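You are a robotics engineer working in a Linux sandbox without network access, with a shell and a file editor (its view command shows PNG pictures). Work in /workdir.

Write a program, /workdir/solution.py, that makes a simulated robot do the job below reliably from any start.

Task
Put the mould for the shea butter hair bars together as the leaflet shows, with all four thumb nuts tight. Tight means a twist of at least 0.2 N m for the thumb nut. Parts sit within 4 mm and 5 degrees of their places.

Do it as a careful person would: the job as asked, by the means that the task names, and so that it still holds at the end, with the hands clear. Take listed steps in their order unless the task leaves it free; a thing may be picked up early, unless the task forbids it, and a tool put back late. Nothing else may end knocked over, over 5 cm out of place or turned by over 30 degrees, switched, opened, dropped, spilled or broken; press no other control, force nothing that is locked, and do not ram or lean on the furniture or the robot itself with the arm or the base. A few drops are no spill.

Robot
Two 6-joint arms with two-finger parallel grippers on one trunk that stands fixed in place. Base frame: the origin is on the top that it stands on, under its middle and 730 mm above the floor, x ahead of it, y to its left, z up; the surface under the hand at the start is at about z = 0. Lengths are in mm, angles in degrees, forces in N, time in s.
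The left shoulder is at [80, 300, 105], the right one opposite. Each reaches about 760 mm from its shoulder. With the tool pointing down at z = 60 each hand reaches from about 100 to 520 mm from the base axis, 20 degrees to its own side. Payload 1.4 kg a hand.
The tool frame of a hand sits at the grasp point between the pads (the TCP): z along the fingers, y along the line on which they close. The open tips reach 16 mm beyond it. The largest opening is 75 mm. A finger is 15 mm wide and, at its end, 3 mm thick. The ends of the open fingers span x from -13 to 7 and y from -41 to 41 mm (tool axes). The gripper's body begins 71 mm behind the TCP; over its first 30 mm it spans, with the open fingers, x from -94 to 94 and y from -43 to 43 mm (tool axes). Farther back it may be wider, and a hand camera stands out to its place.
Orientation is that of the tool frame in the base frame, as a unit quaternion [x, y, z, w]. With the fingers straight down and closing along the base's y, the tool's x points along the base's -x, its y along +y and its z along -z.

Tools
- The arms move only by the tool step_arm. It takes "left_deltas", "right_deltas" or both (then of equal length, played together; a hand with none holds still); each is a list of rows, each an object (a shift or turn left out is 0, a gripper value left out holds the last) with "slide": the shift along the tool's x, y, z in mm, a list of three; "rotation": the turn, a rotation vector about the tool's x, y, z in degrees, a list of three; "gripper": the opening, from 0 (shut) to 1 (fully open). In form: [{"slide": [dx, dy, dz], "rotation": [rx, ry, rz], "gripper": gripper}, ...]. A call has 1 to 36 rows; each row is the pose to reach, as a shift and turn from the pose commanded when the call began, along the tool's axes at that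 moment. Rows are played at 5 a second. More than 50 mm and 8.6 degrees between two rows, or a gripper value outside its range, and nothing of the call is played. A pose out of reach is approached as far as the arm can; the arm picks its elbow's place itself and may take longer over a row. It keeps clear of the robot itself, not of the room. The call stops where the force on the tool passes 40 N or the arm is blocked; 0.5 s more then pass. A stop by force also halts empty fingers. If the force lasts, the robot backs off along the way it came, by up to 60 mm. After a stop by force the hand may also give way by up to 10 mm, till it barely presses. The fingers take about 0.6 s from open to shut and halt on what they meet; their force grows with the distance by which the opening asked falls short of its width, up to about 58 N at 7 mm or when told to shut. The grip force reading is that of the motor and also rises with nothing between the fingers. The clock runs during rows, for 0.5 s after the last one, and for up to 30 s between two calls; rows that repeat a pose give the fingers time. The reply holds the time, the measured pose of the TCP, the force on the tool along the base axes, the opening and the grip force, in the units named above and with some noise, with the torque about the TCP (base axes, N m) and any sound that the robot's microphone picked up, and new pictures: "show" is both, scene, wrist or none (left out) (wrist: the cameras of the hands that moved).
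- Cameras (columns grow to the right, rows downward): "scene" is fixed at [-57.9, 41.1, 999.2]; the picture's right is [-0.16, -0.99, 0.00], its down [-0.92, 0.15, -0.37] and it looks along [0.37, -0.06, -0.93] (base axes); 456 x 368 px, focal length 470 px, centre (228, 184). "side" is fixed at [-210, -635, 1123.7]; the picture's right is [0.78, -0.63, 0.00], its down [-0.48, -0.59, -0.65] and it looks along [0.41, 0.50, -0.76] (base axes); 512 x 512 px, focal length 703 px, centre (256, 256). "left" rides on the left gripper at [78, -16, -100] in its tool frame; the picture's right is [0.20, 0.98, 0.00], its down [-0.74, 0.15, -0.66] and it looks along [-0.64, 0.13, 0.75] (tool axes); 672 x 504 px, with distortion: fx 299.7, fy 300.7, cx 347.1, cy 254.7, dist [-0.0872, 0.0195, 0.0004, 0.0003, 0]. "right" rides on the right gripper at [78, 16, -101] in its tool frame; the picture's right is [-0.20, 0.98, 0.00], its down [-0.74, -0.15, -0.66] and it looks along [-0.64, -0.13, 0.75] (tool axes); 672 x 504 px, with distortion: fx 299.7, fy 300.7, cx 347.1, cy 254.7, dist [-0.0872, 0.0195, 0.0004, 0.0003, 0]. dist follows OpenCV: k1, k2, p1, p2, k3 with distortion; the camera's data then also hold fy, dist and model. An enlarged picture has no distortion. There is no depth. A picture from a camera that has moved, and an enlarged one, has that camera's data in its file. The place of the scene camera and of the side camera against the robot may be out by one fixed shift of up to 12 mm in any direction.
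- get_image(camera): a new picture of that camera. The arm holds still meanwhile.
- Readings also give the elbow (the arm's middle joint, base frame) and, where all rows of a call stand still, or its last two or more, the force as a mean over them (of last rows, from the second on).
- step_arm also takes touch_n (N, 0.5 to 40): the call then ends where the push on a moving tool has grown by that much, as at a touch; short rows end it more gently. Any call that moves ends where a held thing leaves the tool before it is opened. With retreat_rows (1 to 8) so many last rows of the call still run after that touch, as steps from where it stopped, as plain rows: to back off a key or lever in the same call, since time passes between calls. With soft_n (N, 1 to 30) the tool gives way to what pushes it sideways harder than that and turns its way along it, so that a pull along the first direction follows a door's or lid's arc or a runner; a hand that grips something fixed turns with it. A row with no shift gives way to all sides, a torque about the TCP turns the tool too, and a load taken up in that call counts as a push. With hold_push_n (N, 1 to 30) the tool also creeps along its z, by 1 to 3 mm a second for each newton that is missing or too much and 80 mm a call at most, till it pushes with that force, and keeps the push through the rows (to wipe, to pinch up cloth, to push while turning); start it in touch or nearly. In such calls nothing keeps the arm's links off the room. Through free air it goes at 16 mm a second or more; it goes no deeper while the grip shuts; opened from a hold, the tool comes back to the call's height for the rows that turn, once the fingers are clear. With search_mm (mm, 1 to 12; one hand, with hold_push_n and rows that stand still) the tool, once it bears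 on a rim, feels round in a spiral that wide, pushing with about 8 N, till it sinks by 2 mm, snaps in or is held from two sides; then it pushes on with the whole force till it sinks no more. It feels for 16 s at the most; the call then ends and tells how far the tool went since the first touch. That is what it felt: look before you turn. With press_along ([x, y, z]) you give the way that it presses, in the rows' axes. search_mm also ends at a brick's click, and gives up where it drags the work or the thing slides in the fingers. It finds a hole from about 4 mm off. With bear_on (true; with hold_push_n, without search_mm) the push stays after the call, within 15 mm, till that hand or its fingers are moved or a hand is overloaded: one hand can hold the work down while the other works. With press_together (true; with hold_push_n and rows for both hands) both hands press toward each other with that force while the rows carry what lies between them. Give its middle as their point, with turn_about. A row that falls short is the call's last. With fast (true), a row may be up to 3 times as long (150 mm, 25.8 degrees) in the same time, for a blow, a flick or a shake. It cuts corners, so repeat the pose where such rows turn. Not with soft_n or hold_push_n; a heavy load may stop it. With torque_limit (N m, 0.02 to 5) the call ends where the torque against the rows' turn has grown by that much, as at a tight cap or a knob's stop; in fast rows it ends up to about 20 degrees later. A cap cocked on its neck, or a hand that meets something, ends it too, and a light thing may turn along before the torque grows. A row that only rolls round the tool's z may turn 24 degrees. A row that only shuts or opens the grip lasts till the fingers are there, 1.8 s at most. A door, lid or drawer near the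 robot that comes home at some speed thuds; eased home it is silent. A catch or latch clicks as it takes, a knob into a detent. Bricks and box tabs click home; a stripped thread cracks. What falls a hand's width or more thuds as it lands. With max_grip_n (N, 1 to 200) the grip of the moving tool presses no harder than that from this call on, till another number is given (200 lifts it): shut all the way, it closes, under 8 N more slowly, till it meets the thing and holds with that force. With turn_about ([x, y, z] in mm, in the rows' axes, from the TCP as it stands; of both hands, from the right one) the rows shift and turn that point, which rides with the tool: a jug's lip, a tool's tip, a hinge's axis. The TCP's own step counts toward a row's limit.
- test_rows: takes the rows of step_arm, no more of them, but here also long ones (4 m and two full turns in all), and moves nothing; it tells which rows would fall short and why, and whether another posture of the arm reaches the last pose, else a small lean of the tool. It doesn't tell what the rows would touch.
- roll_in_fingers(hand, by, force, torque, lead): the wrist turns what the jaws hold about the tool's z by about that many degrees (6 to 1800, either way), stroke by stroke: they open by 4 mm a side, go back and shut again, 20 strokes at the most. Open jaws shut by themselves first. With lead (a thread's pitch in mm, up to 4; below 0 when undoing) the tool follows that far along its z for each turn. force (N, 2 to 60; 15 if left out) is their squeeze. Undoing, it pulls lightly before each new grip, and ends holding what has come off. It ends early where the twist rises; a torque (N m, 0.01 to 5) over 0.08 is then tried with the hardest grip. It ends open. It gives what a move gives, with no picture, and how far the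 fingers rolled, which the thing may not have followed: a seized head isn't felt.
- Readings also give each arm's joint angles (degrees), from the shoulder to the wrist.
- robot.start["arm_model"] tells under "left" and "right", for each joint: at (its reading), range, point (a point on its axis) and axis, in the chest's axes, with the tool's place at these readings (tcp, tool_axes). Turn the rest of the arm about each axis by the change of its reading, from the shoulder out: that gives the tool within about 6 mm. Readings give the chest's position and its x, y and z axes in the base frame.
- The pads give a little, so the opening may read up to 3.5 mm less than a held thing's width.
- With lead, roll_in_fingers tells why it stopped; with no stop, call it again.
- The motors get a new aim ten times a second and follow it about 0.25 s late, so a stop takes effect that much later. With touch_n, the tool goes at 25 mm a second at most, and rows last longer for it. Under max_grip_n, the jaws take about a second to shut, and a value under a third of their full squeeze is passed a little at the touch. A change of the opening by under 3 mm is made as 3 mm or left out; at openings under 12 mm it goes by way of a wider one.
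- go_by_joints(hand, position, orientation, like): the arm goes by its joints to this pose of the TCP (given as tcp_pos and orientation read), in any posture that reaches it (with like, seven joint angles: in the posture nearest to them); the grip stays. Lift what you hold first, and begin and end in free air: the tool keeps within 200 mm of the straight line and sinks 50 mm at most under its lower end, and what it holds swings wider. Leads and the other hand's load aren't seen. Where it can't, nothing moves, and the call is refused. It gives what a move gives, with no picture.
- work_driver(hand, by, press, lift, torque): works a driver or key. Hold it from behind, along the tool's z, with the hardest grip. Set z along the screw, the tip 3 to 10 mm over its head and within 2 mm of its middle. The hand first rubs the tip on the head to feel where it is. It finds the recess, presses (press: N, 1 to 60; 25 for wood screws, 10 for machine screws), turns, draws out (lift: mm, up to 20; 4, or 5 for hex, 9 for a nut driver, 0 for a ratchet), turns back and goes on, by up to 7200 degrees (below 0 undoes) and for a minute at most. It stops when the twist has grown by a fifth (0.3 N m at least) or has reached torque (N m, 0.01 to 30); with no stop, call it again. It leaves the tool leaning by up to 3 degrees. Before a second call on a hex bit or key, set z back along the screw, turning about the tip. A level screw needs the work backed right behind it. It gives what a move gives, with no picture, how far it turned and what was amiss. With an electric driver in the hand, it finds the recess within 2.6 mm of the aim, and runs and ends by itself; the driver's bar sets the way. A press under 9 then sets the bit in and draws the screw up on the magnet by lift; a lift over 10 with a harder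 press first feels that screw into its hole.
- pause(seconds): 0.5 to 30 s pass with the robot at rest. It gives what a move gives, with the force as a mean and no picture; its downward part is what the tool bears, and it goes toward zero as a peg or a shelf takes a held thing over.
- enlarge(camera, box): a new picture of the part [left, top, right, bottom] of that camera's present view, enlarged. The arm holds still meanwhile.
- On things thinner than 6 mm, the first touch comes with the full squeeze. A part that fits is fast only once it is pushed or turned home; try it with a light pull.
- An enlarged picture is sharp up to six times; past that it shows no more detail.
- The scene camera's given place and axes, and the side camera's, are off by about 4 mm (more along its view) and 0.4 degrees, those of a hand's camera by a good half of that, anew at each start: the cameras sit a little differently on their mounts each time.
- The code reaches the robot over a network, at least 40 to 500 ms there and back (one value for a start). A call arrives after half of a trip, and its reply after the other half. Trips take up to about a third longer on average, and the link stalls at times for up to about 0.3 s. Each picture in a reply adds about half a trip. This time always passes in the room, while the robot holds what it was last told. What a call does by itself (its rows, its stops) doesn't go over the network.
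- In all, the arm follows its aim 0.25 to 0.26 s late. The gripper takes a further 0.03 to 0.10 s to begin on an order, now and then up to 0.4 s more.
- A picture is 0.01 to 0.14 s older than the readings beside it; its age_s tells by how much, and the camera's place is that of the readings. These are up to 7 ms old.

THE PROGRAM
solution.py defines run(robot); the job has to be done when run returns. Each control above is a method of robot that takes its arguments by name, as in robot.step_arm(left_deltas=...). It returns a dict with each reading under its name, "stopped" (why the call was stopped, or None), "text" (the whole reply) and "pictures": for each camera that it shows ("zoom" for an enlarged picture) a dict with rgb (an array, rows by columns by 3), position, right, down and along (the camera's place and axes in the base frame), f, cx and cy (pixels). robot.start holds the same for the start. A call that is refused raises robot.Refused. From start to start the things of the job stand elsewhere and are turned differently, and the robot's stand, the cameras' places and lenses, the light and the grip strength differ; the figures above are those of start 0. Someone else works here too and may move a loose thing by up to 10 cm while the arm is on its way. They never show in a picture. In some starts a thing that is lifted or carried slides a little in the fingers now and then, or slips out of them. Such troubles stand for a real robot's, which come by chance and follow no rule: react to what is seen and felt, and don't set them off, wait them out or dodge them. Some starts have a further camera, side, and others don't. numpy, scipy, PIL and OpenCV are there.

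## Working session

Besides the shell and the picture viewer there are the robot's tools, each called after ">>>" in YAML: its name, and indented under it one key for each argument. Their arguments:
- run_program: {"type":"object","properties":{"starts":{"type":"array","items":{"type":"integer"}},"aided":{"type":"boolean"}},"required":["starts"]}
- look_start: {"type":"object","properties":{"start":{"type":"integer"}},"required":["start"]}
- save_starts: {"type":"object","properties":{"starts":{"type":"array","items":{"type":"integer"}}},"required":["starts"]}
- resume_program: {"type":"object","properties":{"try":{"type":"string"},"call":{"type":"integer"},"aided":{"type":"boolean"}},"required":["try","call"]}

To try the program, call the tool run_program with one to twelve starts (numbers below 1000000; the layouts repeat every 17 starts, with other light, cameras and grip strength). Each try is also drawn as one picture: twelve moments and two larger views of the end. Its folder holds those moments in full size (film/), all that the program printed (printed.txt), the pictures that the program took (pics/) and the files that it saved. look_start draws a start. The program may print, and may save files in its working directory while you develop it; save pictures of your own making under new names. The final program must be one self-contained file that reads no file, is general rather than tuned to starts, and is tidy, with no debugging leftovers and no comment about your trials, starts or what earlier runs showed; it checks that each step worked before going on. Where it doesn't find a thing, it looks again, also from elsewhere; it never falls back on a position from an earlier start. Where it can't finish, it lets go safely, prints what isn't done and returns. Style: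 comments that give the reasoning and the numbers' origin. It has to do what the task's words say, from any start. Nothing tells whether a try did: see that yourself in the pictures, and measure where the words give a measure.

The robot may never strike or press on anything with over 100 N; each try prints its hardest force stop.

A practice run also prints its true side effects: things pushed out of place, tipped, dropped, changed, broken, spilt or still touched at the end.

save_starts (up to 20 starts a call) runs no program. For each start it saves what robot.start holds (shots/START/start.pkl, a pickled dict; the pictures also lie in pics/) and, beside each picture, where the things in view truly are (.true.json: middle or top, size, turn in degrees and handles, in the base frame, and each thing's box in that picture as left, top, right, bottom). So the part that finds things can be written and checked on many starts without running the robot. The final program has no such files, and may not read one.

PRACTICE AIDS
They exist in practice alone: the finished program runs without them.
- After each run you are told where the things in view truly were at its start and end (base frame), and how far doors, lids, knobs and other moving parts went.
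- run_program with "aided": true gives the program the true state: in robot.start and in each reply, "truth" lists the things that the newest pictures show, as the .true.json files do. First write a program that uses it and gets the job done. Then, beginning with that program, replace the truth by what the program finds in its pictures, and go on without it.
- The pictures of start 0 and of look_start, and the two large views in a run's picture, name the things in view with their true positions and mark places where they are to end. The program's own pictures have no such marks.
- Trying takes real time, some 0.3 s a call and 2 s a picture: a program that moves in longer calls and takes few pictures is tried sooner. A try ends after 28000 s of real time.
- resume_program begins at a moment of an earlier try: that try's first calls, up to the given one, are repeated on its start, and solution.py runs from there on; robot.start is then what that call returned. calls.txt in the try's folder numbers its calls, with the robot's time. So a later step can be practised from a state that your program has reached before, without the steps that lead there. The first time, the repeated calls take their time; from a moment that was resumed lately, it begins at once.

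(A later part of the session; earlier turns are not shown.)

```bash
cd /workdir && cat src/e_arm.py src/f_find.py
```

```text
# ----------------------------------------------------------------------------------------------
# One arm: where it truly is, the room that it takes, and how to move it in spite of its friction.
# ----------------------------------------------------------------------------------------------
FULLY_OPEN = 75.0
FINGER_TIP = 16.0
# A finger's cross-section, measured on pictures: tool z, least x, greatest x, thickness.
FINGER = np.array([(16, -8, 7, 3), (-12, -24, 9, 8), (-54, -55, 9.5, 24), (-70, -75, 10, 25)])


def finger_balls():
    """Balls (x, y, z, radius) that fill the finger at +y when the hand is shut."""
    balls = []
    for z in (14.3, 10, 5, -1, -8, -17, -28, -42, -59):
        low, high, thick = [np.interp(-z, -FINGER[:, 0], FINGER[:, i]) for i in (1, 2, 3)]
        balls += [(x, thick / 2, z, thick / 2) for x in np.linspace(low + thick / 2, high - thick / 2, 4)]
    return np.array(balls)


def finger_solids(side):
    """A finger for the hand's own camera, 2 mm larger all round, as that is how far the camera may sit off."""
    levels = [[(x, side * y, z + 2 * (z > 0)) for x in (low - 2, high + 2) for y in (-1, thick + 2)]
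              for z, low, high, thick in FINGER]
    return stacked([hull_planes(levels[0] + levels[1]), hull_planes(levels[1] + levels[2] + levels[3])])


FINGER_BALLS, FINGER_SOLIDS = finger_balls(), {side: finger_solids(side) for side in (-1, 1)}
# The gripper's body from 71 mm behind the TCP, its camera's bracket, and the motor on the roll axis at x = -44.
BODY_BALLS = np.array([(x, y, -91, 22) for x in (-72, -40, -8) for y in (-60, -20, 20, 60)]
                      + [(35, 0, -115, 24), (-44, 0, -135, 45)], float)
CAMERA_RADIUS, LINK_BALLS = 22.0, 13
BODY_SOLID = box_planes((-94, -80, -140), (13, 80, -61))[None]


def hand_balls(opening):
    finger = FINGER_BALLS + (0, opening / 2, 0, 0)
    return np.vstack([finger, finger * (1, -1, 1, 1), BODY_BALLS])


# A joint's true angle is its reading plus four terms: an offset, a sag per 300 mm of lever arm, and a give and a
# play under the motor's pull. The guesses and spreads come from comparing the readings with the hand's pictures.
JOINT_ERRORS = np.array([[0] * 6, [0] * 6, [-0.1, -0.03, -0.04, -0.1, -0.1, -0.03], [-0.14, 0, 0, -0.03, -0.06, -0.03]])
JOINT_SPREADS = np.array([[1, 1.2, 1.2, 2.2, 2.2, 2.5], [0, 0.6, 0.6, 1.5, 1.5, 1],
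                          [0.05, 0.02, 0.03, 0.05, 0.05, 0.04], [0.07, 0.01, 0.01, 0.05, 0.06, 0.05]])
UNEXPLAINED = np.array([0.8, 0.8, 0.8, 0.2, 0.2, 0.2])    # what those terms leave; it changes over some 150 mm
# A moving joint trails its aim by a friction band that widens with the load; apart from that it hangs off its aim
# by a bias. Per joint: band, band per 300 mm of lever arm, bias, bias per 300 mm. They are learnt as the arm moves.
TRAIL = np.array([[0.7, 0, 0, 0], [0.45, 1.05, 0, 0], [0.5, 0.7, 0, 0], [1.25, 0.3, 0, 0], [1.15, 0.3, 0, 0], [1.05, 0, 0, 0]])


class Arm:
    """A member of the filter like a frame: its slots hold the joints' errors, and the tool's frame rides on it."""

    def __init__(self, robot, world, name):
        self.robot, self.world, self.name = robot, world, name
        self.kinematics = Kinematics(robot.start["arm_model"][name], np.array(robot.start["chest position"]))
        self.errors, self.slots = JOINT_ERRORS, world.enrol(self, JOINT_SPREADS.ravel())
        self.trail, self.trail_doubt = TRAIL.copy(), np.tile(np.diag([0.3, 0.3, 0.3, 0.3]) ** 2, (6, 1, 1))
        self.aim, self.aim_known, self.held = self.kinematics.zero, False, None
        self.note(robot.start)
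        self.tool = Frame(world, self, np.eye(4), UNEXPLAINED)
        mount = inverse(self.read_pose) @ camera_pose(robot.start["pictures"][name])
        self.camera = Frame(world, self.tool, mount, [1.5, 1.5, 1.5, 0.25, 0.25, 0.25])
        self.first_view = View(robot.start["pictures"][name], self.camera)
        self.post = self.aside()    # where it waits while the other arm works
        world.arms.append(self)

    # Where it is
    def note(self, reply):
        """Takes in the readings. The TCP's is finer (0.1 mm) than the joints' (0.04 degrees), so both are used."""
        self.reply, self.opening = reply, reply[self.name + "_width"]
        position = np.array(reply[self.name + "_tcp_pos"])
        turn = Rotation.from_quat(reply[self.name + "_orientation"]).as_rotvec(degrees=True)
        self.read_pose = pose(position, turn)
        q = np.array(reply[self.name + "_joint angles"])[Kinematics.REAL]
        J = self.kinematics.jacobian(q, position)[:3]
        miss = position - self.kinematics.forward(q)[:3, 3]
        self.reading = q + J.T @ np.linalg.solve(J @ J.T + (0.1 / 0.04) ** 2 * np.eye(3), miss)
        lead = np.clip(self.aim - self.reading, -5, 5)
        self.terms = np.array([np.ones(6), self.levers(q), lead, np.tanh(lead / 0.25)])
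        self.correct(self.errors, np.zeros(self.errors.size))

    def levers(self, q):
        """The lever arm of the hand's weight about each joint, in units of 300 mm."""
        T, points, axes = self.kinematics.chain(q)
        weight = T[..., :3, :3] @ (-30, 0, -100) + T[..., :3, 3]
        return -cross(axes, weight[..., None, :] - points)[..., 2] / 300

    def state(self):
        return self.errors

    def correct(self, errors, by):
        self.errors = errors + by.reshape(errors.shape)
        self.q = self.reading + (self.errors * self.terms).sum(0)
        self.flange = self.kinematics.forward(self.q)

    def pose(self):
        return self.flange

    def motion(self):
        G = np.zeros((6, len(self.world.doubt)))
        J = self.kinematics.jacobian(self.q, np.zeros(3)) * np.c_[[1, 1, 1] + [math.radians(1)] * 3]
        G[:, self.slots] = np.hstack([J * term for term in self.terms])
        return G

    def posture(self, T):
        """The true joint angles for a tool pose, or for a stack of them."""
        return self.kinematics.solve(T @ inverse(self.tool.local))

    def tool_at(self, q):
        return self.kinematics.forward(q) @ self.tool.local

    def as_read(self, q):
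        return q - self.errors[0] - self.errors[1] * self.levers(q)

    def leeway(self, q):
        """Degrees to the nearest end of a joint's range; -99 out of reach. A nearly straight elbow counts as one."""
        q = self.as_read(q)
        low = np.maximum(self.kinematics.low, [-180, -180, 28, -180, 0, -180])
        return np.nan_to_num(np.minimum(q - low, self.kinematics.high - q).min(-1), nan=-99)

    def balls(self, q, opening, extra=np.zeros((0, 4))):
        """Centres and radii of balls that fill the hand, further balls in the tool's frame, and the arm's links."""
        T, points, _ = self.kinematics.chain(q)
        hand = np.vstack([hand_balls(opening), (*self.camera.local[:3, 3] - 7 * UP, CAMERA_RADIUS), extra])
        shares = np.array([0.25, 0.5, 0.75, 1])[:, None]
        links = [points[..., i:i + 1, :] * (1 - shares) + points[..., i + 1:i + 2, :] * shares for i in (1, 2, 3)]
        centres = np.concatenate([apply(T @ self.tool.local, hand[:, :3])] + links + [points[..., 5:, :]], -2)
        return centres, np.r_[hand[:, 3], np.full(LINK_BALLS, 48.0)]

    def hides(self, camera, points):
        eye = camera.pose()[:3, 3]
        rays = (points - eye) / np.linalg.norm(points - eye, axis=1)[:, None]
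        if camera is not self.camera:
            centres, radii = self.balls(self.q, self.opening)
            along = rays @ (centres - eye).T
            return ((along > 0) & (along < np.linalg.norm(points - eye, axis=1)[:, None] + radii)
                    & (((centres - eye) ** 2).sum(1) - along ** 2 < (radii + 4) ** 2)).any(1)
        back = inverse(self.tool.pose())
        eye, far = apply(back, eye), apply(back, eye + 400 * rays)
        out = blocked(eye, far, BODY_SOLID)
        for side, solids in FINGER_SOLIDS.items():
            jaw = np.array([0, side * self.opening / 2, 0])
            out |= blocked(eye - jaw, far - jaw, solids)
        return out

    def view(self, points=None):
        """A picture from the hand's camera; of these points (base frame), an enlarged one."""
        if points is None:
            return View(self.robot.get_image(camera=self.name)["pictures"][self.name], self.camera)
        whole = self.first_view
        pixels, size = whole.project(apply(inverse(self.camera.pose()), points)), np.array([whole.width, whole.height])
        half = np.clip(np.ptp(pixels, axis=0) / 2 + 8, size / 10, size / 2)    # no more than five times
        middle = np.clip((pixels.min(0) + pixels.max(0)) / 2, half, size - half)
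        box = np.r_[middle - half, middle + half].round().astype(int).tolist()
        return View(self.robot.enlarge(camera=self.name, box=box)["pictures"]["zoom"], self.camera)

    # How it moves
    def moved(self, reply, way):
        """Takes in a reply after a way of so many mm. What the model leaves unexplained fades and is drawn anew."""
        for arm in self.world.arms:    # an arm at rest creeps by millimetres
            arm.note(reply)
        kept, slots = math.exp(-way / 150), self.tool.slots
        self.tool.local = blend(np.eye(4), self.tool.local, kept)
        self.world.doubt[slots, :] *= kept
        self.world.doubt[:, slots] *= kept
        self.tool.loosen(UNEXPLAINED * math.sqrt(1.12 - kept ** 2))
        TRACE("move", self)  # DBG

    def regain(self):
        """Rows count from the commanded pose, which no reading tells. go_by_joints sets it to a known one."""
        if not self.aim_known:
            aim = self.within_range(self.reading)
            T = self.kinematics.forward(aim)
            reply = self.robot.go_by_joints(hand=self.name, position=T[:3, 3].tolist(),
                                            orientation=Rotation.from_matrix(T[:3, :3]).as_quat().tolist())
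            self.aim, self.aim_known = aim, True
            self.moved(reply, 5)

    def within_range(self, aims):
        """The robot cuts an aim off about a degree before the end of a joint's range."""
        return np.clip(aims, self.kinematics.low + 1.4, self.kinematics.high - 1.4)

    def deltas(self, aims, opening):
        """The rows that lead from the first of these aims through the others."""
        poses = self.kinematics.forward(aims)
        steps = inverse(poses[0]) @ poses[1:]
        grip = {} if opening is None else {"gripper": min(1.0, opening / FULLY_OPEN)}
        return {self.name + "_deltas": [{"slide": step[:3, 3].tolist(), "rotation": turn.tolist(), **grip}
                                        for step, turn in zip(steps, turn_of(steps))]}

    def allowed(self, postures, opening):
        """Whether the robot would go through these postures; it keeps a wide berth of its own body."""
        self.regain()
        high = self.drawn_in(postures[0][0] * self.kinematics.signs[0], 300, 250)
        aims = np.vstack([np.linspace(self.aim, high, 8), np.linspace(high, self.as_read(postures[0]), 6)[1:-1],
                          self.as_read(np.array(postures))])
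        try:
            return "short" not in self.robot.test_rows(**self.deltas(self.within_range(aims), opening))["text"]
        except self.robot.Refused:
            return True

    def play(self, aims, opening=None, **options):
        """Sends the motors through these aims, a row each, with rows put between where a step would be refused."""
        rows, stride = [self.aim], 3 if options.get("fast") else 1
        for aim in self.within_range(np.array(aims)):
            distance, angle = gap(self.kinematics.forward(rows[-1]), self.kinematics.forward(aim))
            rows += list(np.linspace(rows[-1], aim, 2 + int(max(distance / 47, angle / 8.1) / stride))[1:])
        for first in range(1, len(rows), 36):
            part = np.array(rows[first - 1:first + 36])
            reply = self.robot.step_arm(**self.deltas(part, opening), **options)
            distance, angle = gap(*self.kinematics.forward(part[[0, -1]]))
            self.aim = part[-1]
            if reply["stopped"] or "short" in reply["text"]:
                self.interrupted(reply, distance + 2 * angle)
                raise Trouble(f"the {self.name} arm stopped: {reply['stopped'] or 'it fell short'}")
            self.moved(reply, distance + 2 * angle)

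    def interrupted(self, reply, way):
        """After a call that ended by itself, the aim is about where the arm is."""
        self.aim, self.aim_known = np.array(reply[self.name + "_joint angles"])[Kinematics.REAL], False
        self.moved(reply, way)

    def trail_terms(self, q, senses):
        levers = self.levers(q)
        return np.stack([senses, senses * np.abs(levers), np.ones_like(levers), levers], -1)

    def aims_for(self, q, senses):
        """The aims at which the joints, moving in these senses (0: at rest), come to be at q."""
        return self.as_read(q) + (self.trail_terms(q, senses) * self.trail).sum(-1)

    def follow(self, path, opening=None, free=True, **options):
        """Goes through these postures, a row each. Every moving joint is aimed ahead by its friction band; at the
        end the aims go back to the middle of the bands, where friction holds the joints still."""
        path = np.vstack([self.q, path])
        steps = np.diff(path, axis=0)
        senses = np.sign(steps) * (np.abs(steps) > 0.02 * np.abs(steps).max(1)[:, None]) * (np.abs(steps).sum(0) > 0.12)
        aims = self.aims_for(path[1:], senses)
        self.play([self.aims_for(path[0], 0.8 * senses[0]), *aims, aims[-1], self.aims_for(path[-1], np.zeros(6))],
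                  opening, **options)
        last_run = (steps * np.cumprod((senses == senses[-1])[::-1], axis=0)[::-1]).sum(0)
        TRACE("follow", self, path[-1], senses[-1], last_run)  # DBG
        if free:
            terms, misses = self.trail_terms(path[-1], senses[-1]), path[-1] - self.q
            for j in np.flatnonzero((np.abs(last_run) > 0.8) & (senses[-1] != 0) & (np.abs(misses) < 1.5)
                                    & (self.within_range(aims[-1]) == aims[-1])):
                doubt = self.trail_doubt[j] + 0.03 ** 2 * np.eye(4)
                gain = doubt @ terms[j] / (terms[j] @ doubt @ terms[j] + 0.15 ** 2)    # joints stop 0.15 degrees apart
                self.trail[j] += gain * misses[j]
                self.trail_doubt[j] = doubt - np.outer(gain, terms[j] @ doubt)

    def go(self, postures, step=36.0, opening=None, free=True):
        """Goes by the joints through these postures, step mm (or a sixth as many degrees) a row, and eases to a stop."""
        path = [self.q]
        for i, q in enumerate(postures):
            distance, angle = gap(self.tool_at(path[-1]), self.tool_at(q))
            rows = max(distance, 5 * angle, 6 * np.abs(q - path[-1]).max()) / step
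            shares = np.linspace(0, 1, 2 + int(rows))[1:]
            if i == len(postures) - 1:
                shares = np.r_[shares[:-1], 1 - np.array([0.45, 0.15, 0]) * shares[0]]
            path += list(path[-1] + shares[:, None] * (q - path[-1]))
        self.follow(path[1:], opening, free)

    def straight(self, T, step=12.0, opening=None, free=True):
        start = self.tool.pose()
        shares = np.linspace(0, 1, 2 + int(gap(start, T)[0] / step))[1:]
        postures = self.posture(np.array([blend(start, T, share) for share in shares]))
        if np.isnan(postures).any():
            raise Trouble(f"out of the {self.name} arm's reach")
        self.go(postures, 1.05 * step, opening, free)

    def nudge(self, by):
        """Turns joints by a fraction of a degree. They would stick and then jump, so they are swung to and fro
        about the goal, less each time; that leaves them within about 0.15 degrees of it."""
        q, senses = self.q + by, np.sign(by)
        swings = np.repeat([1.45, -1.28, 1.14, -1.0, 0.85], 2)
        self.play([self.aims_for(q, swing * senses) for swing in (*swings, 0)])

    def grip(self, opening, force=200):
        self.play([self.aim] * (4 if force == 200 else 6), opening, max_grip_n=force)

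    def drawn_in(self, bearing, radius=240.0, height=190.0):
        """A posture with the hand close to the arm's base and high enough to carry any part over all others."""
        turned = flat_pose(*self.kinematics.base, 0, bearing)
        return self.kinematics.solve(turned @ pose((radius, 0, height), (0, 162, 0)))

    def aside(self, bearing=95.0, *place):
        """Drawn in and turned by so much toward the arm's own side."""
        return self.drawn_in(bearing * np.sign(self.kinematics.base[1]), *place)


def camera_pose(picture):
    return pose(picture["position"], turn_of(np.c_[picture["right"], picture["down"], picture["along"]]))


# ----------------------------------------------------------------------------------------------
# Finding a thing whose place is not known.
# ----------------------------------------------------------------------------------------------
HALF_TURN = flat_pose(0, 0, 0, 180)


def at_rest(kind, turn=(0, 0, 0)):
    """The pose of a thing that is turned like this and rests on the table with its middle over the origin."""
    shape, T = SHAPES[kind], pose(turn=turn)
    return shifted(T, np.abs(T[2, :3]) @ shape.size / 2 * UP - T[:3, :3] @ shape.middle)


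def top_face(kind, rest):
    """Of the face that shows most from above: its middle, points on its rim, the rim's way and its outward
    normal at each, and the face's two sizes."""
    shape = SHAPES[kind]
    axis = int(np.argmax(np.abs(rest[2, :3]) / shape.size))
    (a, b), (u, v) = np.delete(shape.size, axis), np.delete(rest[:3, :3], axis, 1).T
    middle = apply(rest, shape.middle) + rest[:3, axis] * math.copysign(shape.size[axis] / 2, rest[2, axis])
    if kind == "nut" and axis == 2:
        outward = np.array([math.cos(t) * u + math.sin(t) * v for t in np.radians(np.arange(0, 360, 30))])
        return middle, middle + a / 2 * outward, cross(UP, outward), outward, (a, b)
    rim = [(middle + side * out * far / 2 + share * way * length, way, side * out)
           for way, length, out, far in ((u, a, v, b), (v, b, u, a)) for side in (-1, 1)
           for share in np.linspace(-0.5, 0.5, 2 * int(np.clip(length / 25, 2, 7)) + 1)[1::2]]
    return (middle, *np.transpose(rim, (1, 0, 2)), (a, b))


def sweep(world, view, kind, rest, low, high):
    """Lays a thing's top face all over this stretch of the table, at all turns. Returns (score, pose) for the
    places where its colour is inside and not outside and there are edges along its rim, the best first."""
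    middle, rim, ways, outward, sizes = top_face(kind, rest)
    colour, back = SHAPES[kind].colour, inverse(view.camera.pose())
    points = np.vstack([rim, rim + 4 * ways, rim - min(8, min(sizes) / 3) * outward, rim + 8 * outward]).astype(np.float32)
    step = float(np.clip(min(sizes) / 2.5, 8, 16))
    turn_step = min(360.0, math.degrees(step / (max(sizes) / 2)))
    places = np.stack(np.meshgrid(*[np.arange(a, b, step) for a, b in zip(low, high)]), -1).reshape(-1, 2)
    seen = apply(back, np.c_[places, np.zeros(len(places))] + middle)
    keep = view.shows(seen, -20)
    scale = view.focal[0] / np.median(seen[keep, 2]) if keep.any() else 1.0
    maps = view.maps([colour], max(1.5, 0.6 * step * scale))
    places = places[keep & (look_up(maps, DIRECTIONS, np.clip(view.project(seen), 12, (view.width - 12, view.height - 12))) > 0.25)]
    yaws = [0] if kind == "nut" and rest[2, 2] ** 2 > 0.5 else np.arange(0, 180 if abs(rest[2, :3]).max() > 0.99 else 360, turn_step)
    tries = np.array([(x, y, yaw) for yaw in yaws for x, y in places], np.float32).reshape(-1, 3)

    def score(some):
        flat = (points[:, 0] + 1j * points[:, 1]) * np.exp(1j * np.radians(some[:, 2:])) + some[:, :1] + 1j * some[:, 1:2]
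        where = np.stack([flat.real, flat.imag, np.broadcast_to(points[:, 2], flat.shape)], -1)
        on, ahead, inside, outside = np.split(view.project(apply(back, where)), 4, 1)
        edges = look_up(maps, (direction_bin(ahead - on) + DIRECTIONS // 2) % DIRECTIONS, on).mean(1)
        inside, outside = look_up(maps, DIRECTIONS, inside).mean(1), look_up(maps, DIRECTIONS, outside).mean(1)
        return inside * (2 * edges + (0 if colour == "grey" else 1 - outside))

    def best_apart(distance, most):
        scores = np.concatenate([score(tries[i:i + 4000]) for i in range(0, len(tries), 4000)])
        order, chosen = np.argsort(-scores)[:3000], []
        while len(order) and len(chosen) < most:
            chosen.append(order[0])
            order = order[np.linalg.norm(tries[order, :2] - tries[order[0], :2], axis=1) > distance]
        return tries[chosen], scores[chosen]

    if not len(tries):
        return []
    for share in (0.5, 0.25):
        tries = np.repeat(best_apart(2 * share * step, 60)[0], 40, 0)
        tries = tries + share * world.random.normal(size=tries.shape) * (step, step, turn_step * (len(yaws) > 1))
        maps = view.maps([colour], max(1.5, 0.6 * share * step * scale))
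    return [(s, flat_pose(x, y, 0, yaw) @ rest) for (x, y, yaw), s in zip(*best_apart(0.8 * min(sizes) + 5, 30))]


def taken(world, view, T, shape):
    """Whether a thing with this pose would be inside or behind one that is known already."""
    middle = apply(T, shape.middle)
    for other in world.present():
        inside = np.abs(apply(inverse(other.pose()), middle) - other.shape.middle) < other.shape.size / 2 + (5, 5, 12)
        if inside.all():
            return True
    return world.hidden(view, (middle + np.abs(T[2, :3]) @ shape.size / 2 * UP)[None])[0]


def face_grooves(world, view, thing):
    """Turns a wall round if the picture has the grooves' mouths along the other edge of its top. They differ in
    colour from the top beside them; plain wood does not. Returns whether it turned the wall."""
    notches = np.array(thing.shape.notches)
    rows = np.array([notches * (side, side, 1) + (x, 0, 0.2) for side in (1, -1) for x in (0, -9, 9)])
    where = apply(thing.pose(), rows)
    seen = apply(inverse(view.camera.pose()), where)
    clear = (view.shows(seen) & ~world.hidden(view, where.reshape(-1, 3)).reshape(rows.shape[:2])).reshape(2, 3, -1).all(1)
    if not clear.any(1).all():
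        return False
    logs = np.log(view.read(view.smooth, view.project(seen)) + 10).reshape(2, 3, -1, 3)
    contrast = np.linalg.norm(logs[:, 0] - logs[:, 1:].mean(1), axis=-1)
    own, other = (contrast * clear).sum(1) / clear.sum(1)
    TRACE("grooves", thing.kind, own, other)  # DBG
    if other > 1.5 * own + 0.03:
        thing.turn_round()
        return True
    return False


def find(world, view, thing, riders, rests, low, high):
    """Searches the picture for a thing between these corners of the table, and checks the likeliest places with
    the whole shape and what rides on it. Returns whether it was found."""
    for member in [thing] + riders:
        member.known = False
    guesses = [guess for rest in rests for guess in sweep(world, view, thing.kind, rest, low, high)]
    guesses = [T for _, T in sorted(guesses, key=lambda g: -g[0]) if not taken(world, view, T, thing.shape)][:5]
    saved, best, best_state = world.save(), 0.5, None    # wrong places score below 0.45, right ones above 0.6
    for T in guesses:
        for turned in (T, T @ HALF_TURN) if riders else (T,):
            thing.lie(turned, 5, 4)
            for rider in riders:
                rider.known = True
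            measure(world, view, [thing] + riders)
            if thing.agrees() and thing.shape.notches and face_grooves(world, view, thing):
                measure(world, view, [thing])
            seen = [t for t in [thing] + riders if t.in_view()]
            quality = np.mean([t.match * min(1.0, t.fill / 0.7) for t in seen]) if thing.agrees() else 0
            TRACE("guess", thing.kind, thing.pose(), thing.count, thing.match, thing.fill, quality)  # DBG
            if quality > best:
                best, best_state = quality, world.save()
            world.restore(saved)
        if best > 0.7:
            break
    world.restore(best_state or saved)
    for member in [thing] + riders:
        member.known = best_state is not None
    return thing.known


def whole_view(robot, name, camera):
    """A fixed camera's picture at twice its size, put together from four enlarged quarters."""
    height, width = robot.start["pictures"][name]["rgb"].shape[:2]
    tiles = [[robot.enlarge(camera=name, box=[left, top, left + width // 2, top + height // 2])["pictures"]["zoom"]
              for left in (0, width // 2)] for top in (0, height // 2)]
    return View({**tiles[0][0], "rgb": np.vstack([np.hstack([tile["rgb"] for tile in row]) for row in tiles])}, camera)
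```

```bash
cd /workdir && cat src/g_plan.py src/h_survey.py dev_head.py r_full.py r_mix.py
```

```text
# ----------------------------------------------------------------------------------------------
# Planning: how a hand can take a part, and by which way it goes.
# ----------------------------------------------------------------------------------------------
CARRY_HEIGHT = 108.0    # 20 mm above a nut that stands on its stud
CARRY_MARGIN = 18.0     # the arm cuts corners by about that much
# Where the fingertips go on a part: along it, and above its underside. On a cross divider they stay on the tab,
# above the long divider, or beside the tab, in the cell between that divider and the wall.
FINGER_PLACES = {"wall": [(x, 25) for x in (0, 20, -20, 45, -45)], "end": [(x, 29) for x in (0, 16, -16)],
                 "long": [(x, 28) for x in (20, -20)], "cross": [(0, 47), (24, 32), (-24, 32)],
                 "bar": [(x, 3) for x in (0, 18, -18, 36, -36)], "nut": [(0, 3)]}


class Grasps:
    """The tool's poses in a part's frame: across its thickness, either way round, upright or leaning along it."""

    def __init__(self, kind):
        size, rows = SHAPES[kind].size, []
        for yaw, lean, (along, height) in itertools.product(range(0, 360, 20 if kind == "nut" else 180),
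                                                            range(-50, 41, 10), FINGER_PLACES[kind]):
            G = flat_pose(0, 0, 0, yaw) @ pose(turn=(0, 180 - lean, 0))
            tips = apply(G, [(x, 0, FINGER_TIP) for x in FINGER[0, 1:3]])
            G = shifted(G, (along - tips[:, 0].mean(), -tips[:, 1].mean(), height - tips[:, 2].min()))
            # A positive lean brings the hand's camera down, from where it judges distances less well.
            cost = (lean / (18 if lean > 0 else 30)) ** 2 + (7 * along / size[0]) ** 2
            rows.append((G, cost, size[2] - height + 8, kind != "nut" or lean == 0))
        # rise: up to where the tips are 8 mm over the part. final: a nut has to be held straight to be turned.
        self.poses, self.costs, self.rises, self.final = [np.array(column) for column in zip(*rows)]


GRASPS = {kind: Grasps(kind) for kind in FINGER_PLACES}


def hull_points(shape):
    """Points at most 20 mm apart on and in the boxes that a thing takes up."""
    return np.vstack([middle + np.array(list(itertools.product(*[np.linspace(-h, h, 2 + int(h / 10)) for h in half])))
                      for middle, half in shape.room])


class Room:
    """All that one arm has to keep clear of, as boxes. For planning, the other arm is taken to be at its post."""

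    def __init__(self, arm, without=(), loaded=True, planning=False):
        self.arm, world = arm, arm.world
        boxes = [(pose((0, 0, 500)), (28, 28, 500))]    # the camera's pole
        for other in world.arms:
            boxes.append((pose((*other.kinematics.base, 0)), (36, 100, 8)))    # the plate that it stands on
            if other is not arm:
                q = other.post if planning else other.q
                links = other.balls(q, 0)[0][-LINK_BALLS::2]
                boxes += [(pose(centre), (48, 48, 48)) for centre in [(*other.kinematics.base, 60), *links]]
                boxes.append((other.tool_at(q) @ pose((0, 0, -70)), (105, 90, 95)))    # its hand
        boxes += [(thing.pose() @ pose(middle), half) for thing in world.present()
                  if thing not in without and thing is not arm.held for middle, half in thing.shape.room]
        backs = inverse(np.array([T for T, _ in boxes])).astype(np.float32)
        self.turns, self.shifts = backs[:, :3, :3].reshape(-1, 3).T, backs[:, :3, 3].ravel()
        self.halves = np.array([half for _, half in boxes], np.float32).ravel()
        self.load = np.zeros((0, 4))
        if arm.held and loaded:
            points = apply(arm.held.local, hull_points(arm.held.shape))
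            self.load = np.c_[points, np.zeros(len(points))]

    def distances(self, points):
        """From each point to the nearest box."""
        outside = np.maximum(np.abs(points.astype(np.float32) @ self.turns + self.shifts) - self.halves, 0) ** 2
        return np.sqrt((outside[..., 0::3] + outside[..., 1::3] + outside[..., 2::3]).min(-1))

    def clearance(self, q, opening):
        """For each posture, three gaps: from the arm with its load to the boxes, from the hand with its load to
        the arm's own foot, shoulder and upper arm, and down to the table."""
        centres, radii = self.arm.balls(q, opening, self.load)
        hand, points = centres[..., :-LINK_BALLS, None, :], self.arm.kinematics.chain(q)[1]
        foot, shoulder, elbow = points[..., 0, :], points[..., 1, :], points[..., 2, :]
        own = np.stack([foot - 30 * UP, foot] + [shoulder + share * (elbow - shoulder) for share in (0, 0.15, 0.3)], -2)
        # The radii are those within which the robot refuses to move its hand, as test_rows tells them.
        own = np.linalg.norm(hand - own[..., None, :, :], axis=-1) - (52, 52, 53, 34, 30)
        return ((self.distances(centres) - radii).min(-1), (own.min(-1) - radii[:-LINK_BALLS]).min(-1),
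                (centres[..., 2] - radii).min(-1))

    def strain(self, q, opening):
        """What each posture costs: nothing well inside the joints' ranges and far from all things, infinity at them."""
        leeway = self.arm.leeway(q)
        costs, fit = np.full(leeway.shape, np.inf), leeway > 2
        if fit.any():
            things, own, _ = self.clearance(q[fit], opening)
            sums = 6 * ramp(leeway[fit], 9, 2) ** 2 + 6 * ramp(things, 10, 0) ** 2 + 12 * ramp(own, 20, -25) ** 2
            costs[fit] = np.where((things > 0.5) & (own > -25), sums, np.inf)
        return costs

    def costs(self, kind, tools, rise):
        """What each of these tool poses on a part costs, if the hand has to stay straight for rise mm above it."""
        postures = self.arm.posture(np.array([tools, shifted(tools, np.multiply.outer(rise, UP))]))
        postures[:, self.arm.leeway(postures).min(0) <= 2] = np.nan
        reach = np.linalg.norm(tools[..., :2, 3] - self.arm.kinematics.base, axis=-1)    # friction shows more far out
        return self.strain(postures, SHAPES[kind].size[1] + 6).max(0) + (reach / 400) ** 4

    def column(self, T, opening):
        """Postures above a tool pose, 15 mm apart, up to the height for carrying. They go straight up as far as may
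        be: higher up the wrist cannot keep the tool upright, and beside the shoulder the hand has to move outward."""
        arm, postures = self.arm, []
        leans, outs = np.array(list(itertools.product((0, 2, 4, 7, 11), (0, 6, 14, 24, -6, -14)))).T
        while len(postures) < 16:
            outward = unit((T[:3, 3] - (*arm.kinematics.base, 0)) * (1, 1, 0))
            options = np.array([pose(T[:3, 3] + 15 * UP + out * outward, lean * cross(outward, UP)) @ shifted(T, -T[:3, 3])
                                for lean, out in zip(leans, outs)])
            q = arm.posture(options)
            things, own, height = np.nan_to_num(self.clearance(q, opening))
            costs = (np.maximum(4 - arm.leeway(q), 0) ** 2 + np.maximum(12 - own, 0) / 4 + 2 * np.maximum(3 - things, 0)
                     + leans / 8 + np.abs(outs) / 8 * (1 if postures else 4))
            best = np.argmin(costs)
            if arm.leeway(q[best]) < 0:
                break
            T = options[best]
            postures.append(q[best])
            if height[best] > CARRY_HEIGHT:
                break
        if not postures:
            raise Trouble(f"the {arm.name} arm has no room to rise there")
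        return postures

    def way(self, goal, opening):
        """Postures that lead from where the arm is to the goal: straight by the joints, or else with the hand drawn in."""
        arm, ends = self.arm, np.array([self.arm.q, goal])
        wanted = np.minimum(CARRY_MARGIN, np.min(self.clearance(ends, opening), 1) - 1)
        bearings = ends[:, 0] * arm.kinematics.signs[0]
        ways = [[]]
        for radius, height in ((240, 190), (300, 250), (220, 270)):
            first, last = [np.r_[arm.drawn_in(b, radius, height)[:5], q[5]] for b, q in zip(bearings, ends)]
            ways += [[(first + last) / 2], [first], [last], [first, last]]
        best, least_lack = None, 12.0
        for vias in ways:
            path = np.array([ends[0], *vias, goal])
            samples = np.vstack([np.linspace(a, b, 2 + int(np.abs(b - a).max() / 2)) for a, b in zip(path, path[1:])])
            lack = (wanted - np.min(self.clearance(samples, opening), 1)).max()
            if lack < least_lack:
                best, least_lack = list(path[1:]), lack
            if lack <= 0:
                break
        if best is None:
            raise Trouble(f"the {arm.name} arm has no free way")
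        return best

    def opening_for(self, kind, T):
        """An opening that leaves the fingers as much room toward the part as toward its neighbours, 3 to 9 mm a side."""
        narrow = SHAPES[kind].size[1] + 6
        gap_then = np.nan_to_num(self.clearance(self.arm.posture(T), narrow)[0])
        return max(14.0, narrow + float(np.clip(gap_then - 3, 0, 12)))


# ----------------------------------------------------------------------------------------------
# The bench: the things on it, and looking for them.
# ----------------------------------------------------------------------------------------------
TABLE = (-120, -800), (760, 950)                  # the corners of all that the arms could reach
IN_RACK = [0.8, 0.4, 0.2, 1.2, 0.2, 0.4]          # a part's play in its slot
# Bearing and radius of the hands while the fixed cameras look. Behind the robot they hide least; what they do
# hide shows in one of the other stances.
STANCES = [(140, 400), (95, 240), (30, 200)]
# Points that span the room over the base in which the parts go in.
WORK_ROOM = np.array(list(itertools.product((-120, 0, 120), (-75, 0, 75), (0, 130))))


class Bench:
    def __init__(self, robot):
        self.robot, self.world = robot, World()
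        self.arms = [Arm(robot, self.world, name) for name in ("left", "right")]
        self.cameras = {name: Frame(self.world, None, camera_pose(picture), [8, 8, 10, 0.45, 0.45, 0.45])
                        for name, picture in robot.start["pictures"].items() if name in ("scene", "side")}
        self.leaflets = [Thing(self.world, "leaflet") for _ in range(2)]    # another job's leaflet stands beside ours
        self.block, self.base = Thing(self.world, "block"), Thing(self.world, "base")
        self.parts = [Thing(self.world, kind) for kind, _ in RACK]
        for part, (_, slot) in zip(self.parts, RACK):
            part.put(self.block, slot, IN_RACK)
        self.parts += [Thing(self.world, kind) for kind in ["wall"] * 2 + ["bar"] * 2 + ["nut"] * 4]
        self.overview, self.watched = None, None

    def riders(self, thing):
        return [part for part in self.parts if part.parent is thing]

    def missing(self):
        return [t for t in [self.block, self.base] + self.parts if not t.known and t.parent is None]

    def rise(self, arm):
        """Lifts a hand, with what it holds, to the height for carrying."""
        arm.regain()
        room = Room(arm)
        if room.clearance(arm.q, arm.opening)[2] < CARRY_HEIGHT - 12:
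            arm.go(room.column(arm.tool.pose(), arm.opening))

    def travel(self, arm, goal, opening=None):
        self.rise(arm)
        arm.go(Room(arm).way(goal, max(arm.opening, opening or 0)), opening=opening)

    def other(self, arm):
        return self.arms[arm is self.arms[0]]

    def withdraw(self, arm, goal):
        """Sends an arm to wait in this posture, with its fingers nearly shut. Returns whether it had to move."""
        away = np.abs(goal - arm.q).max() > 8
        if away:
            self.travel(arm, goal, 14)
        return away

    def lookout(self, arm):
        """A posture from which a hand's camera overlooks the mould while the other arm works there. The working
        hand's own camera sees too little of the base, past the part that it holds, to judge how far off it is."""
        room, middle, lens = Room(arm, planning=True), self.base.middle(), arm.first_view

        def costs(q):
            cameras, balls = arm.tool_at(q) @ arm.camera.local, arm.balls(q, 0)[0]
            seen = apply(inverse(cameras), apply(self.base.pose(), WORK_ROOM))
            # The shut fingers stand in the picture like a roof, with its ridge 60 px above the middle.
            across, down = np.moveaxis(lens.project(seen) - lens.centre, -1, 0)
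            unseen = np.max([abs(across) - 295, abs(down) - 225, np.minimum(down + 75, 175) - abs(across)], (0, 2))
            rays, links = middle - cameras[:, :3, 3], balls[:, -LINK_BALLS:] - cameras[:, None, :3, 3]
            far = np.linalg.norm(rays, axis=1)
            in_sight = np.einsum("nij,nj->ni", links, rays / far[:, None]) > 0.85 * np.linalg.norm(links, axis=2)
            things, own, height = room.clearance(q, 0)
            to_mould, to_other = [np.linalg.norm(balls[..., :2] - point, axis=2).min(1)
                                  for point in (middle[:2], self.other(arm).kinematics.base)]
            faults = (np.maximum(unseen, 0) / 60 + in_sight.any(1) + ramp(things, 70, 0) * 3 + ramp(own, 30, 0)
                      + ramp(height, 150, 0) * 6 + ramp(arm.leeway(q), 8, 0) + ramp(to_mould, 300, 0) ** 2 * 6
                      + ramp(to_other, 570, 300) ** 2 * 3 + ramp(-rays[:, 2] / far, 0.45, 0) ** 2 * 4)
            return 10 * faults + (far / 500) ** 2 + (((q - arm.aside(30)) / 200) ** 2).sum(1)

        tries, spread = arm.aside(30)[None], np.array([45, 20, 20, 30, 40, 70])
        for count in (3000, 1000, 600, 400):
            tries = np.repeat(tries, count // len(tries), 0)
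            tries = arm.within_range(tries + spread * self.world.random.normal(size=tries.shape))
            tries, spread = tries[np.argsort(costs(tries))[:20]], spread / 2.5
        return tries[0]

    def choose_posts(self):
        """Chooses where each arm waits, anew if the mould has been moved."""
        if self.watched is None or max(gap(self.watched, self.base.pose())) > 25:
            self.watched = self.base.pose()
            for arm in self.arms:
                arm.post = self.lookout(arm)

    def park(self):
        """The first move, made before anything is known: up and inward, which is away from all that stands here."""
        for arm in self.arms:
            arm.regain()
            arm.go([np.r_[arm.drawn_in(arm.q[0] * arm.kinematics.signs[0])[:5], arm.q[5]], arm.aside(STANCES[0][0])])

    def find_missing(self, view, low, high):
        for thing in self.missing():
            find(self.world, view, thing, self.riders(thing), [at_rest(thing.kind)], low, high)
        TRACE("view", self, view, "find")  # DBG

    def survey(self):
        """Looks for all that is not known: with the fixed cameras first, then with each hand's all round its arm."""
        for stance in STANCES:
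            for arm in self.arms:
                self.withdraw(arm, arm.aside(*stance))
            for name, camera in self.cameras.items():
                view = whole_view(self.robot, name, camera)
                if self.overview is None:
                    self.overview = view
                    for leaflet in self.leaflets:
                        find(self.world, view, leaflet, [], [at_rest("leaflet", (LEAFLET_SLOPE, 0, 0))], *TABLE)
                        leaflet.known &= leaflet.pose()[0, 2] < -0.7    # a leaflet faces the robot
                else:
                    measure(self.world, view, self.world.present())
                self.find_missing(view, *TABLE)
                if not self.missing():
                    return
        for arm, other in (self.arms, self.arms[::-1]):
            self.withdraw(other, other.aside())
            for bearing in math.copysign(1, arm.kinematics.base[1]) * np.arange(-60, 101, 40):
                turned = flat_pose(*arm.kinematics.base, 0, bearing)
                self.travel(arm, arm.posture(turned @ pose((210, 0, 160), (0, 178, 0))))
                view, middle = self.look(arm), apply(turned, (320, 0, 0))[:2]
                self.find_missing(view, middle - 240, middle + 240)
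                if not self.missing():
                    return
        raise Trouble("not found: " + ", ".join(t.kind for t in self.missing()))

    def look_at_load(self, arm, view):
        """If what a hand holds has slid in the fingers, takes that in."""
        world, part = self.world, arm.held
        saved, before = world.save(), part.local
        part.loosen([6, 0, 6, 0, 6, 0])
        measure(world, view, [part])
        distance, angle = gap(before, part.local)
        TRACE("say", f"in hand {distance:.1f} mm {angle:.1f} deg, match {part.match:.2f}")  # DBG
        if not part.agrees() or (distance < 2 and angle < 2):
            world.restore(saved)
        part.loosen([0.3, 0.02, 0.3, 0.02, 0.3, 0.02])

    def look(self, arm):
        """Measures all that a hand's camera shows."""
        view = arm.view()
        if arm.held:
            self.look_at_load(arm, view)
        measure(self.world, view, [t for t in self.world.present() if t.kind != "leaflet"])
        TRACE("view", self, view, arm.name)  # DBG
        return view

    def sight(self, arm, thing):
        """Measures a thing with a hand's camera. If someone has moved it, looks for it: close by, then within
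        the 100 mm that it may have gone and as far again as it is long, then all over the bench."""
        view = self.look(arm)
        if thing.family_agrees():
            return
        loose = thing.parent or thing
        loose.shove(8, 5)
        measure(self.world, view, loose.family())
        TRACE("view", self, view, "again")  # DBG
        if thing.family_agrees():
            return
        middle = loose.middle()[:2]
        find(self.world, view, loose, self.riders(loose), [at_rest(loose.kind)], middle - 150, middle + 150)
        TRACE("view", self, view, "refind")  # DBG
        raise Trouble(f"the {loose.kind} is not where it was")

    def check(self, arm):
        """Measures the mould, and what a hand holds over it, with the cameras of both hands."""
        watcher, things = self.other(arm), self.base.family() + [arm.held] * bool(arm.held)
        own = arm.view()
        if arm.held:
            self.look_at_load(arm, own)
        view = watcher.view(apply(self.base.pose(), WORK_ROOM))
        watcher.tool.loosen([2, 2, 2, 0.4, 0.4, 0.4])
        measure(self.world, view, things)
        TRACE("view", self, view, "watch")  # DBG
        if not self.base.family_agrees():
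            self.sight(watcher, self.base)
        seen = {t for t in things if t.agrees()}
        measure(self.world, own, things)
        TRACE("view", self, own, "own")  # DBG
        return seen | {t for t in things if t.agrees()}
import pickle, os, time, sys, traceback, io
LOG=[]; DEV={'calls':0,'t':0,'f':None,'on':False,'replies':[]}
np.set_printoptions(precision=1,suppress=True,linewidth=200)
class Rec:
    def __init__(s,robot): s.robot=robot; s.start=robot.start; s.Refused=robot.Refused
    def __getattr__(s,name):
        f=getattr(s.robot,name)
        def call(**k):
            r=f(**k); DEV['calls']+=1; DEV['t']=r.get('time_s',DEV['t'])
            if name in('get_image','enlarge'):
                for p in r['pictures'].values(): p['ordinal']=sum(x[0] in('get_image','enlarge') for x in DEV['replies'])
            DEV['replies'].append((name,k,{a:b for a,b in r.items() if a!='pictures'}))
            if r.get('stopped') or 'sound' in r['text'] or 'heard' in r['text'] or name not in('step_arm','get_image','enlarge','go_by_joints'): TRACE('say',name+' -> '+' | '.join(l for l in r['text'].split('\n') if not l.startswith(('left_','right_','chest','time_s'))))
            return r
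        return call
class Pk(pickle.Pickler):
    def persistent_id(s,o):
        if isinstance(o,Rec): return ('robot',)
        if isinstance(o,Shape): return ('shape',[k for k,v in SHAPES.items() if v is o][0])
        if isinstance(o,type) and globals().get(o.__name__) is o and o.__module__==Rec.__module__: return ('class',o.__name__)
def dump(o,name):
    with open(name,'wb') as f: Pk(f).dump(o)
def undump(name,robot=None):
    class U(pickle.Unpickler):
        def persistent_load(s,p): return robot if p[0]=='robot' else SHAPES[p[1]] if p[0]=='shape' else globals()[p[1]]
    return U(open(name,'rb')).load()
def TRACE(tag,*a):
    if not DEV['on']:
        LOG.append((tag,)+a); return
    if DEV['f'] is None: DEV['f']=open('log.txt','w')
    if tag=='say': print('%4d %6.1f'%(DEV['calls'],DEV['t']),*a,file=DEV['f'],flush=True)
    elif tag=='view':
        b,v,name=a; im=v.rgb.copy(); m=getattr(v,'marks',None)
        if name in('find','refind'):
            th=b.world.present(); keep=[(t.count,t.match,t.fill) for t in th]; judge(b.world,v,th); m=v.marks
            for t,k in zip(th,keep): t.count,t.match,t.fill=k
        if name in('watch','own'): DEV.setdefault('keep',[]).append((DEV['calls'],name,v.ordinal,v.focal,v.centre,v.dist,v.camera.pose(),[(t.kind,t.pose(),t.match) for t in v.all],[(a.name,a.q.copy(),a.tool.local.copy(),a.opening) for a in b.arms],~b.world.arms[0].hides(v.camera,m.where) if 0 else None))
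        if m is not None:
            for u,f in zip(m.pixels[m.on_edge],m.found[m.on_edge]): cv2.circle(im,(int(u[0]*16),int(u[1]*16)),12,(0,255,0) if f>.5 else (255,0,0),-1,cv2.LINE_AA,4)
        cv2.imwrite('o%04d%s.jpg'%(DEV['calls'],name[0] if name in('watch','again','refind') else ''),im[...,::-1],[cv2.IMWRITE_JPEG_QUALITY,88])
        TRACE('say','  view',name,' '.join('%s%d/%d/%d'%(t.kind[:2],t.count,100*t.match,100*t.fill) for t in b.world.present() if t.count and (t in m.things or t in getattr(v,'all',()))))
    elif tag=='checkpoint':
        ov=a[0].overview; 
        if ov is not None: ov.kept={}; ov.marks=None; sm=ov.smooth; ov.smooth=None
        for arm in a[0].arms: arm.first_view.smooth=None; arm.first_view.rgb=None
        dump(a[0],'ck%04d.pkl'%DEV['calls']); TRACE('say','CHECKPOINT',a[1])
        if ov is not None: ov.smooth=sm
    elif tag in('move','follow'):
        s=a[0]; LOG.append((tag,s.name,DEV['calls'],s.reading.copy(),s.aim.copy(),s.q.copy(),s.reply[s.name+'_contact_force'],s.reply[s.name+'_moment'])+a[1:])
def restore_job(name,robot=None):
    j=undump(name,robot)
    if j.overview is not None: j.overview.smooth=cv2.GaussianBlur(j.overview.rgb.astype(np.float32),(0,0),0.7)
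    return j
def save(): pickle.dump((LOG,DEV['replies'],DEV.get('keep')),open('log.pkl','wb'))
def dev_run(robot,body):
    DEV['on']=True; pickle.dump({k:v for k,v in robot.start.items() if k!='pictures'},open('start.pkl','wb'))
    try: body(Rec(robot))
    except SystemExit: print('exit')
    except Exception: print(traceback.format_exc()[-600:]); TRACE('say',traceback.format_exc())
    finally: save(); print('calls',DEV['calls'],'time',DEV['t'],'cpu %.0f'%time.process_time())
def run(robot):
    def body(robot):
        j=Job(robot); j.park(); j.assemble()
    dev_run(robot,body)
def run(robot):
    def body(robot):
        j=Job(robot); j.park()
        if os.getcwd().split('start')[-1] in('5','1'): j.step('nut')
        else: j.assemble()
    dev_run(robot,body)
```

```bash
cd /workdir && grep -v "  view\|in hand" runs/014_start5/log.txt | cut -c1-230 | tail -70
```

```text
  11   24.0 test_rows -> every row is in reach
  11   24.0 plan nut left cost 0.7 spot 0 margin 6 grasp [-0.5  0.  19. ] [ 0.  0. -1.]
  18   59.8 near [-1.2 -0.8 -1.3] [0.2 0.2 0.6]
  20   63.1 at grasp [-0.6  0.9 -0.8] [0.3 0.3 0.1]
  26   76.3 line up [ 4.6  3.9 -0. ] [-0.7 -4.9  0.4] height 28.2 worst 6.08 leeway 3.8
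  29   79.7 line up [ 0.7  1.  -0. ] [ 0.4 -0.2  0.3] height 5.3 worst 1.22 leeway 3.5
  32   83.8 line up [ 0.1 -1.1 -0. ] [0.  0.  0.3] height 4.9 worst 1.07 leeway 3.4
  35   87.9 line up [ 0.6 -1.8 -0. ] [ 0.2 -0.2  0.3] height 5.3 worst 1.88 leeway 3.1
  38   91.9 line up [ 0.6 -0.9 -0. ] [ 0.8 -0.3  0.5] height 5.3 worst 1.08 leeway 3.1
  41   95.9 line up [ 0.3 -0.6 -0. ] [ 0.9 -0.3  0.9] height 5.4 worst 0.66 leeway 3.0
  44   99.6 dipped -1.1 [-0.9 -0.1  6.4]
  48  111.0 turned [-0.5  0.7  6.1] lag [-0.4  0.4  0.7 -0.5 -0.6 -1.7]
  51  114.2 pulled [-0.   0.1  6. ]
  55  123.2 stroke 0 arc 240 nut [-0.1 -0.   5.2] hand [-2.9  0.9 20.3] base [291.2 -17.3   7.1] 90.9
  56  127.4 width 25.7 force 11.8
  57  133.3 lag [ 0.  -0.2  0.3 -0.  -0.8 -0.8] F [0.3, -0.6, 1.4] M [-0.17, -0.06, 0.04] width 24.6
  61  141.2 stroke 1 arc 240 nut [-0.1 -0.1  4.6] hand [-0.2 -0.5 19.2] base [291.  -17.4   7.1] 90.8
  62  145.4 width 25.4 force 12.7
  63  151.3 lag [-0.1 -0.1 -0.1  0.1 -0.5 -0.9] F [-0.1, 0.3, 0.8] M [-0.14, -0.11, 0.07] width 24.6
  67  159.0 stroke 2 arc 240 nut [-0.2 -0.1  4. ] hand [ 0.1 -0.4 19.5] base [291.1 -17.4   7.1] 90.8
  68  163.2 width 25.0 force 12.1
  69  169.3 lag [-0.1 -0.3  0.3 -0.2 -0.6 -0.9] F [0.7, -0.3, -0.7] M [-0.07, -0.08, 0.08] width 25.0
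  73  176.9 stroke 3 arc 240 nut [-0.2 -0.1  3.4] hand [-0.8 -1.  19.2] base [291.1 -17.3   7.1] 90.7
  74  181.3 width 25.0 force 12.0
  75  187.2 lag [ 0.  -0.1 -0.2  0.3 -0.7 -0.8] F [0.0, 0.7, 0.3] M [-0.13, -0.1, 0.08] width 25.0
  79  194.9 stroke 4 arc 240 nut [-0.3 -0.1  2.8] hand [ 0.4 -0.2 18.6] base [291.  -17.3   7.1] 90.6
  80  199.3 width 25.0 force 10.7
  81  205.2 lag [-0.1 -0.1 -0.3  0.2 -0.6 -1. ] F [-1.8, 3.0, -0.4] M [-0.15, -0.13, 0.09] width 24.6
  85  212.8 stroke 5 arc 240 nut [-0.3 -0.1  2.3] hand [-0.7 -0.2 19.6] base [291.  -17.3   7.1] 90.8
  86  217.2 width 25.0 force 11.3
  87  223.1 lag [-0.2 -0.1 -0.1  0.1 -0.8 -1. ] F [-1.0, 0.9, -0.3] M [-0.15, -0.1, 0.05] width 25.0
  91  230.8 stroke 6 arc 240 nut [-0.4 -0.1  1.6] hand [-0.2 -0.8 18. ] base [291.3 -17.1   7.1] 90.8
  92  235.1 width 25.0 force 11.5
  93  241.0 lag [-0.2 -0.4  0.2 -0.1 -0.6 -1. ] F [1.7, 0.3, 0.3] M [-0.13, -0.09, 0.04] width 24.6
  95  244.1 twist [-0.2 -0.2  0.3  0.2 -0.1 -2.3] F [2.7, -3.7, 1.5] M [-0.41, -0.12, 0.04] width 24.2
  96  245.5 twist [-0.1 -0.4  0.6 -0.2  0.  -2.8] F [3.1, -3.8, 2.2] M [-0.13, 0.03, 0.09] width 24.2
  97  247.0 twist [-0.2 -0.6  0.8 -0.3 -0.  -3.2] F [2.4, -3.5, 1.1] M [0.04, 0.08, 0.1] width 24.2
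  98  248.5 twist [-0.2 -0.5  0.7 -0.2  0.  -3.3] F [3.5, -5.6, 1.6] M [0.0, 0.26, 0.09] width 24.2
 102  256.3 stroke 7 arc 240 nut [-0.5 -0.1  1. ] hand [ 0.1 -0.  19.1] base [291.6 -16.8   7.1] 90.9
 103  260.5 width 26.1 force 13.8
 104  266.4 lag [-0.1 -0.1 -0.1  0.1 -0.4 -0.7] F [-0.2, -0.5, 0.5] M [-0.06, -0.07, 0.09] width 25.7
 106  269.4 twist [-0.2 -0.4  0.5  0.1 -0.  -3.2] F [4.1, -6.7, 2.1] M [-0.11, 0.02, 0.06] width 25.0
 107  270.9 twist [-0.1 -0.6  0.7 -0.2  0.  -3.2] F [3.4, -5.4, 1.3] M [-0.03, -0.08, 0.09] width 25.0
 108  272.4 twist [-0.2 -0.5  0.7 -0.2 -0.  -3.1] F [2.1, -5.0, 1.5] M [0.03, 0.06, 0.1] width 25.0
 109  273.9 twist [-0.2 -0.5  0.6 -0.2  0.  -3.1] F [5.2, -6.5, 3.3] M [0.2, 0.28, 0.12] width 25.0
 113  281.7 stroke 8 arc 240 nut [-0.5 -0.1  0.4] hand [ 0.4 -0.3 18.9] base [291.3 -17.    7.1] 90.8
 114  285.9 width 26.1 force 11.6
 115  291.8 lag [ 0.1 -0.4  0.1  0.3 -1.  -1.8] F [1.5, -0.6, 0.6] M [-0.11, 0.01, 0.21] width 26.1
 117  294.9 twist [-0.4 -0.2  0.2  0.  -0.1 -1.7] F [3.4, -5.7, 2.1] M [-0.18, 0.01, 0.32] width 25.4
 118  296.4 twist [-0.1 -0.3  0.4 -0.2  0.  -1.6] F [3.8, -6.9, 2.7] M [0.42, 0.29, 0.33] width 25.4
 119  297.8 twist [-0.1 -0.3  0.4 -0.1 -0.  -1.8] F [4.3, -7.9, 2.8] M [0.38, 0.26, 0.38] width 25.4
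 120  299.3 twist [-0.  -0.5  0.7 -0.4  0.  -2. ] F [4.6, -7.1, 2.6] M [0.42, 0.28, 0.35] width 25.4
 121  300.8 twist [-0.1 -0.5  0.6 -0.5 -0.  -0.8] F [4.3, -8.7, 2.4] M [0.52, 0.25, 0.6] width 25.4
 122  302.3 twist [-0.  -0.4  0.6 -0.6  0.  -0.4] F [3.4, -7.9, 3.0] M [0.55, 0.25, 0.64] width 25.4
 127  308.2 nut done [-0.4 -0.1  0.3]
```

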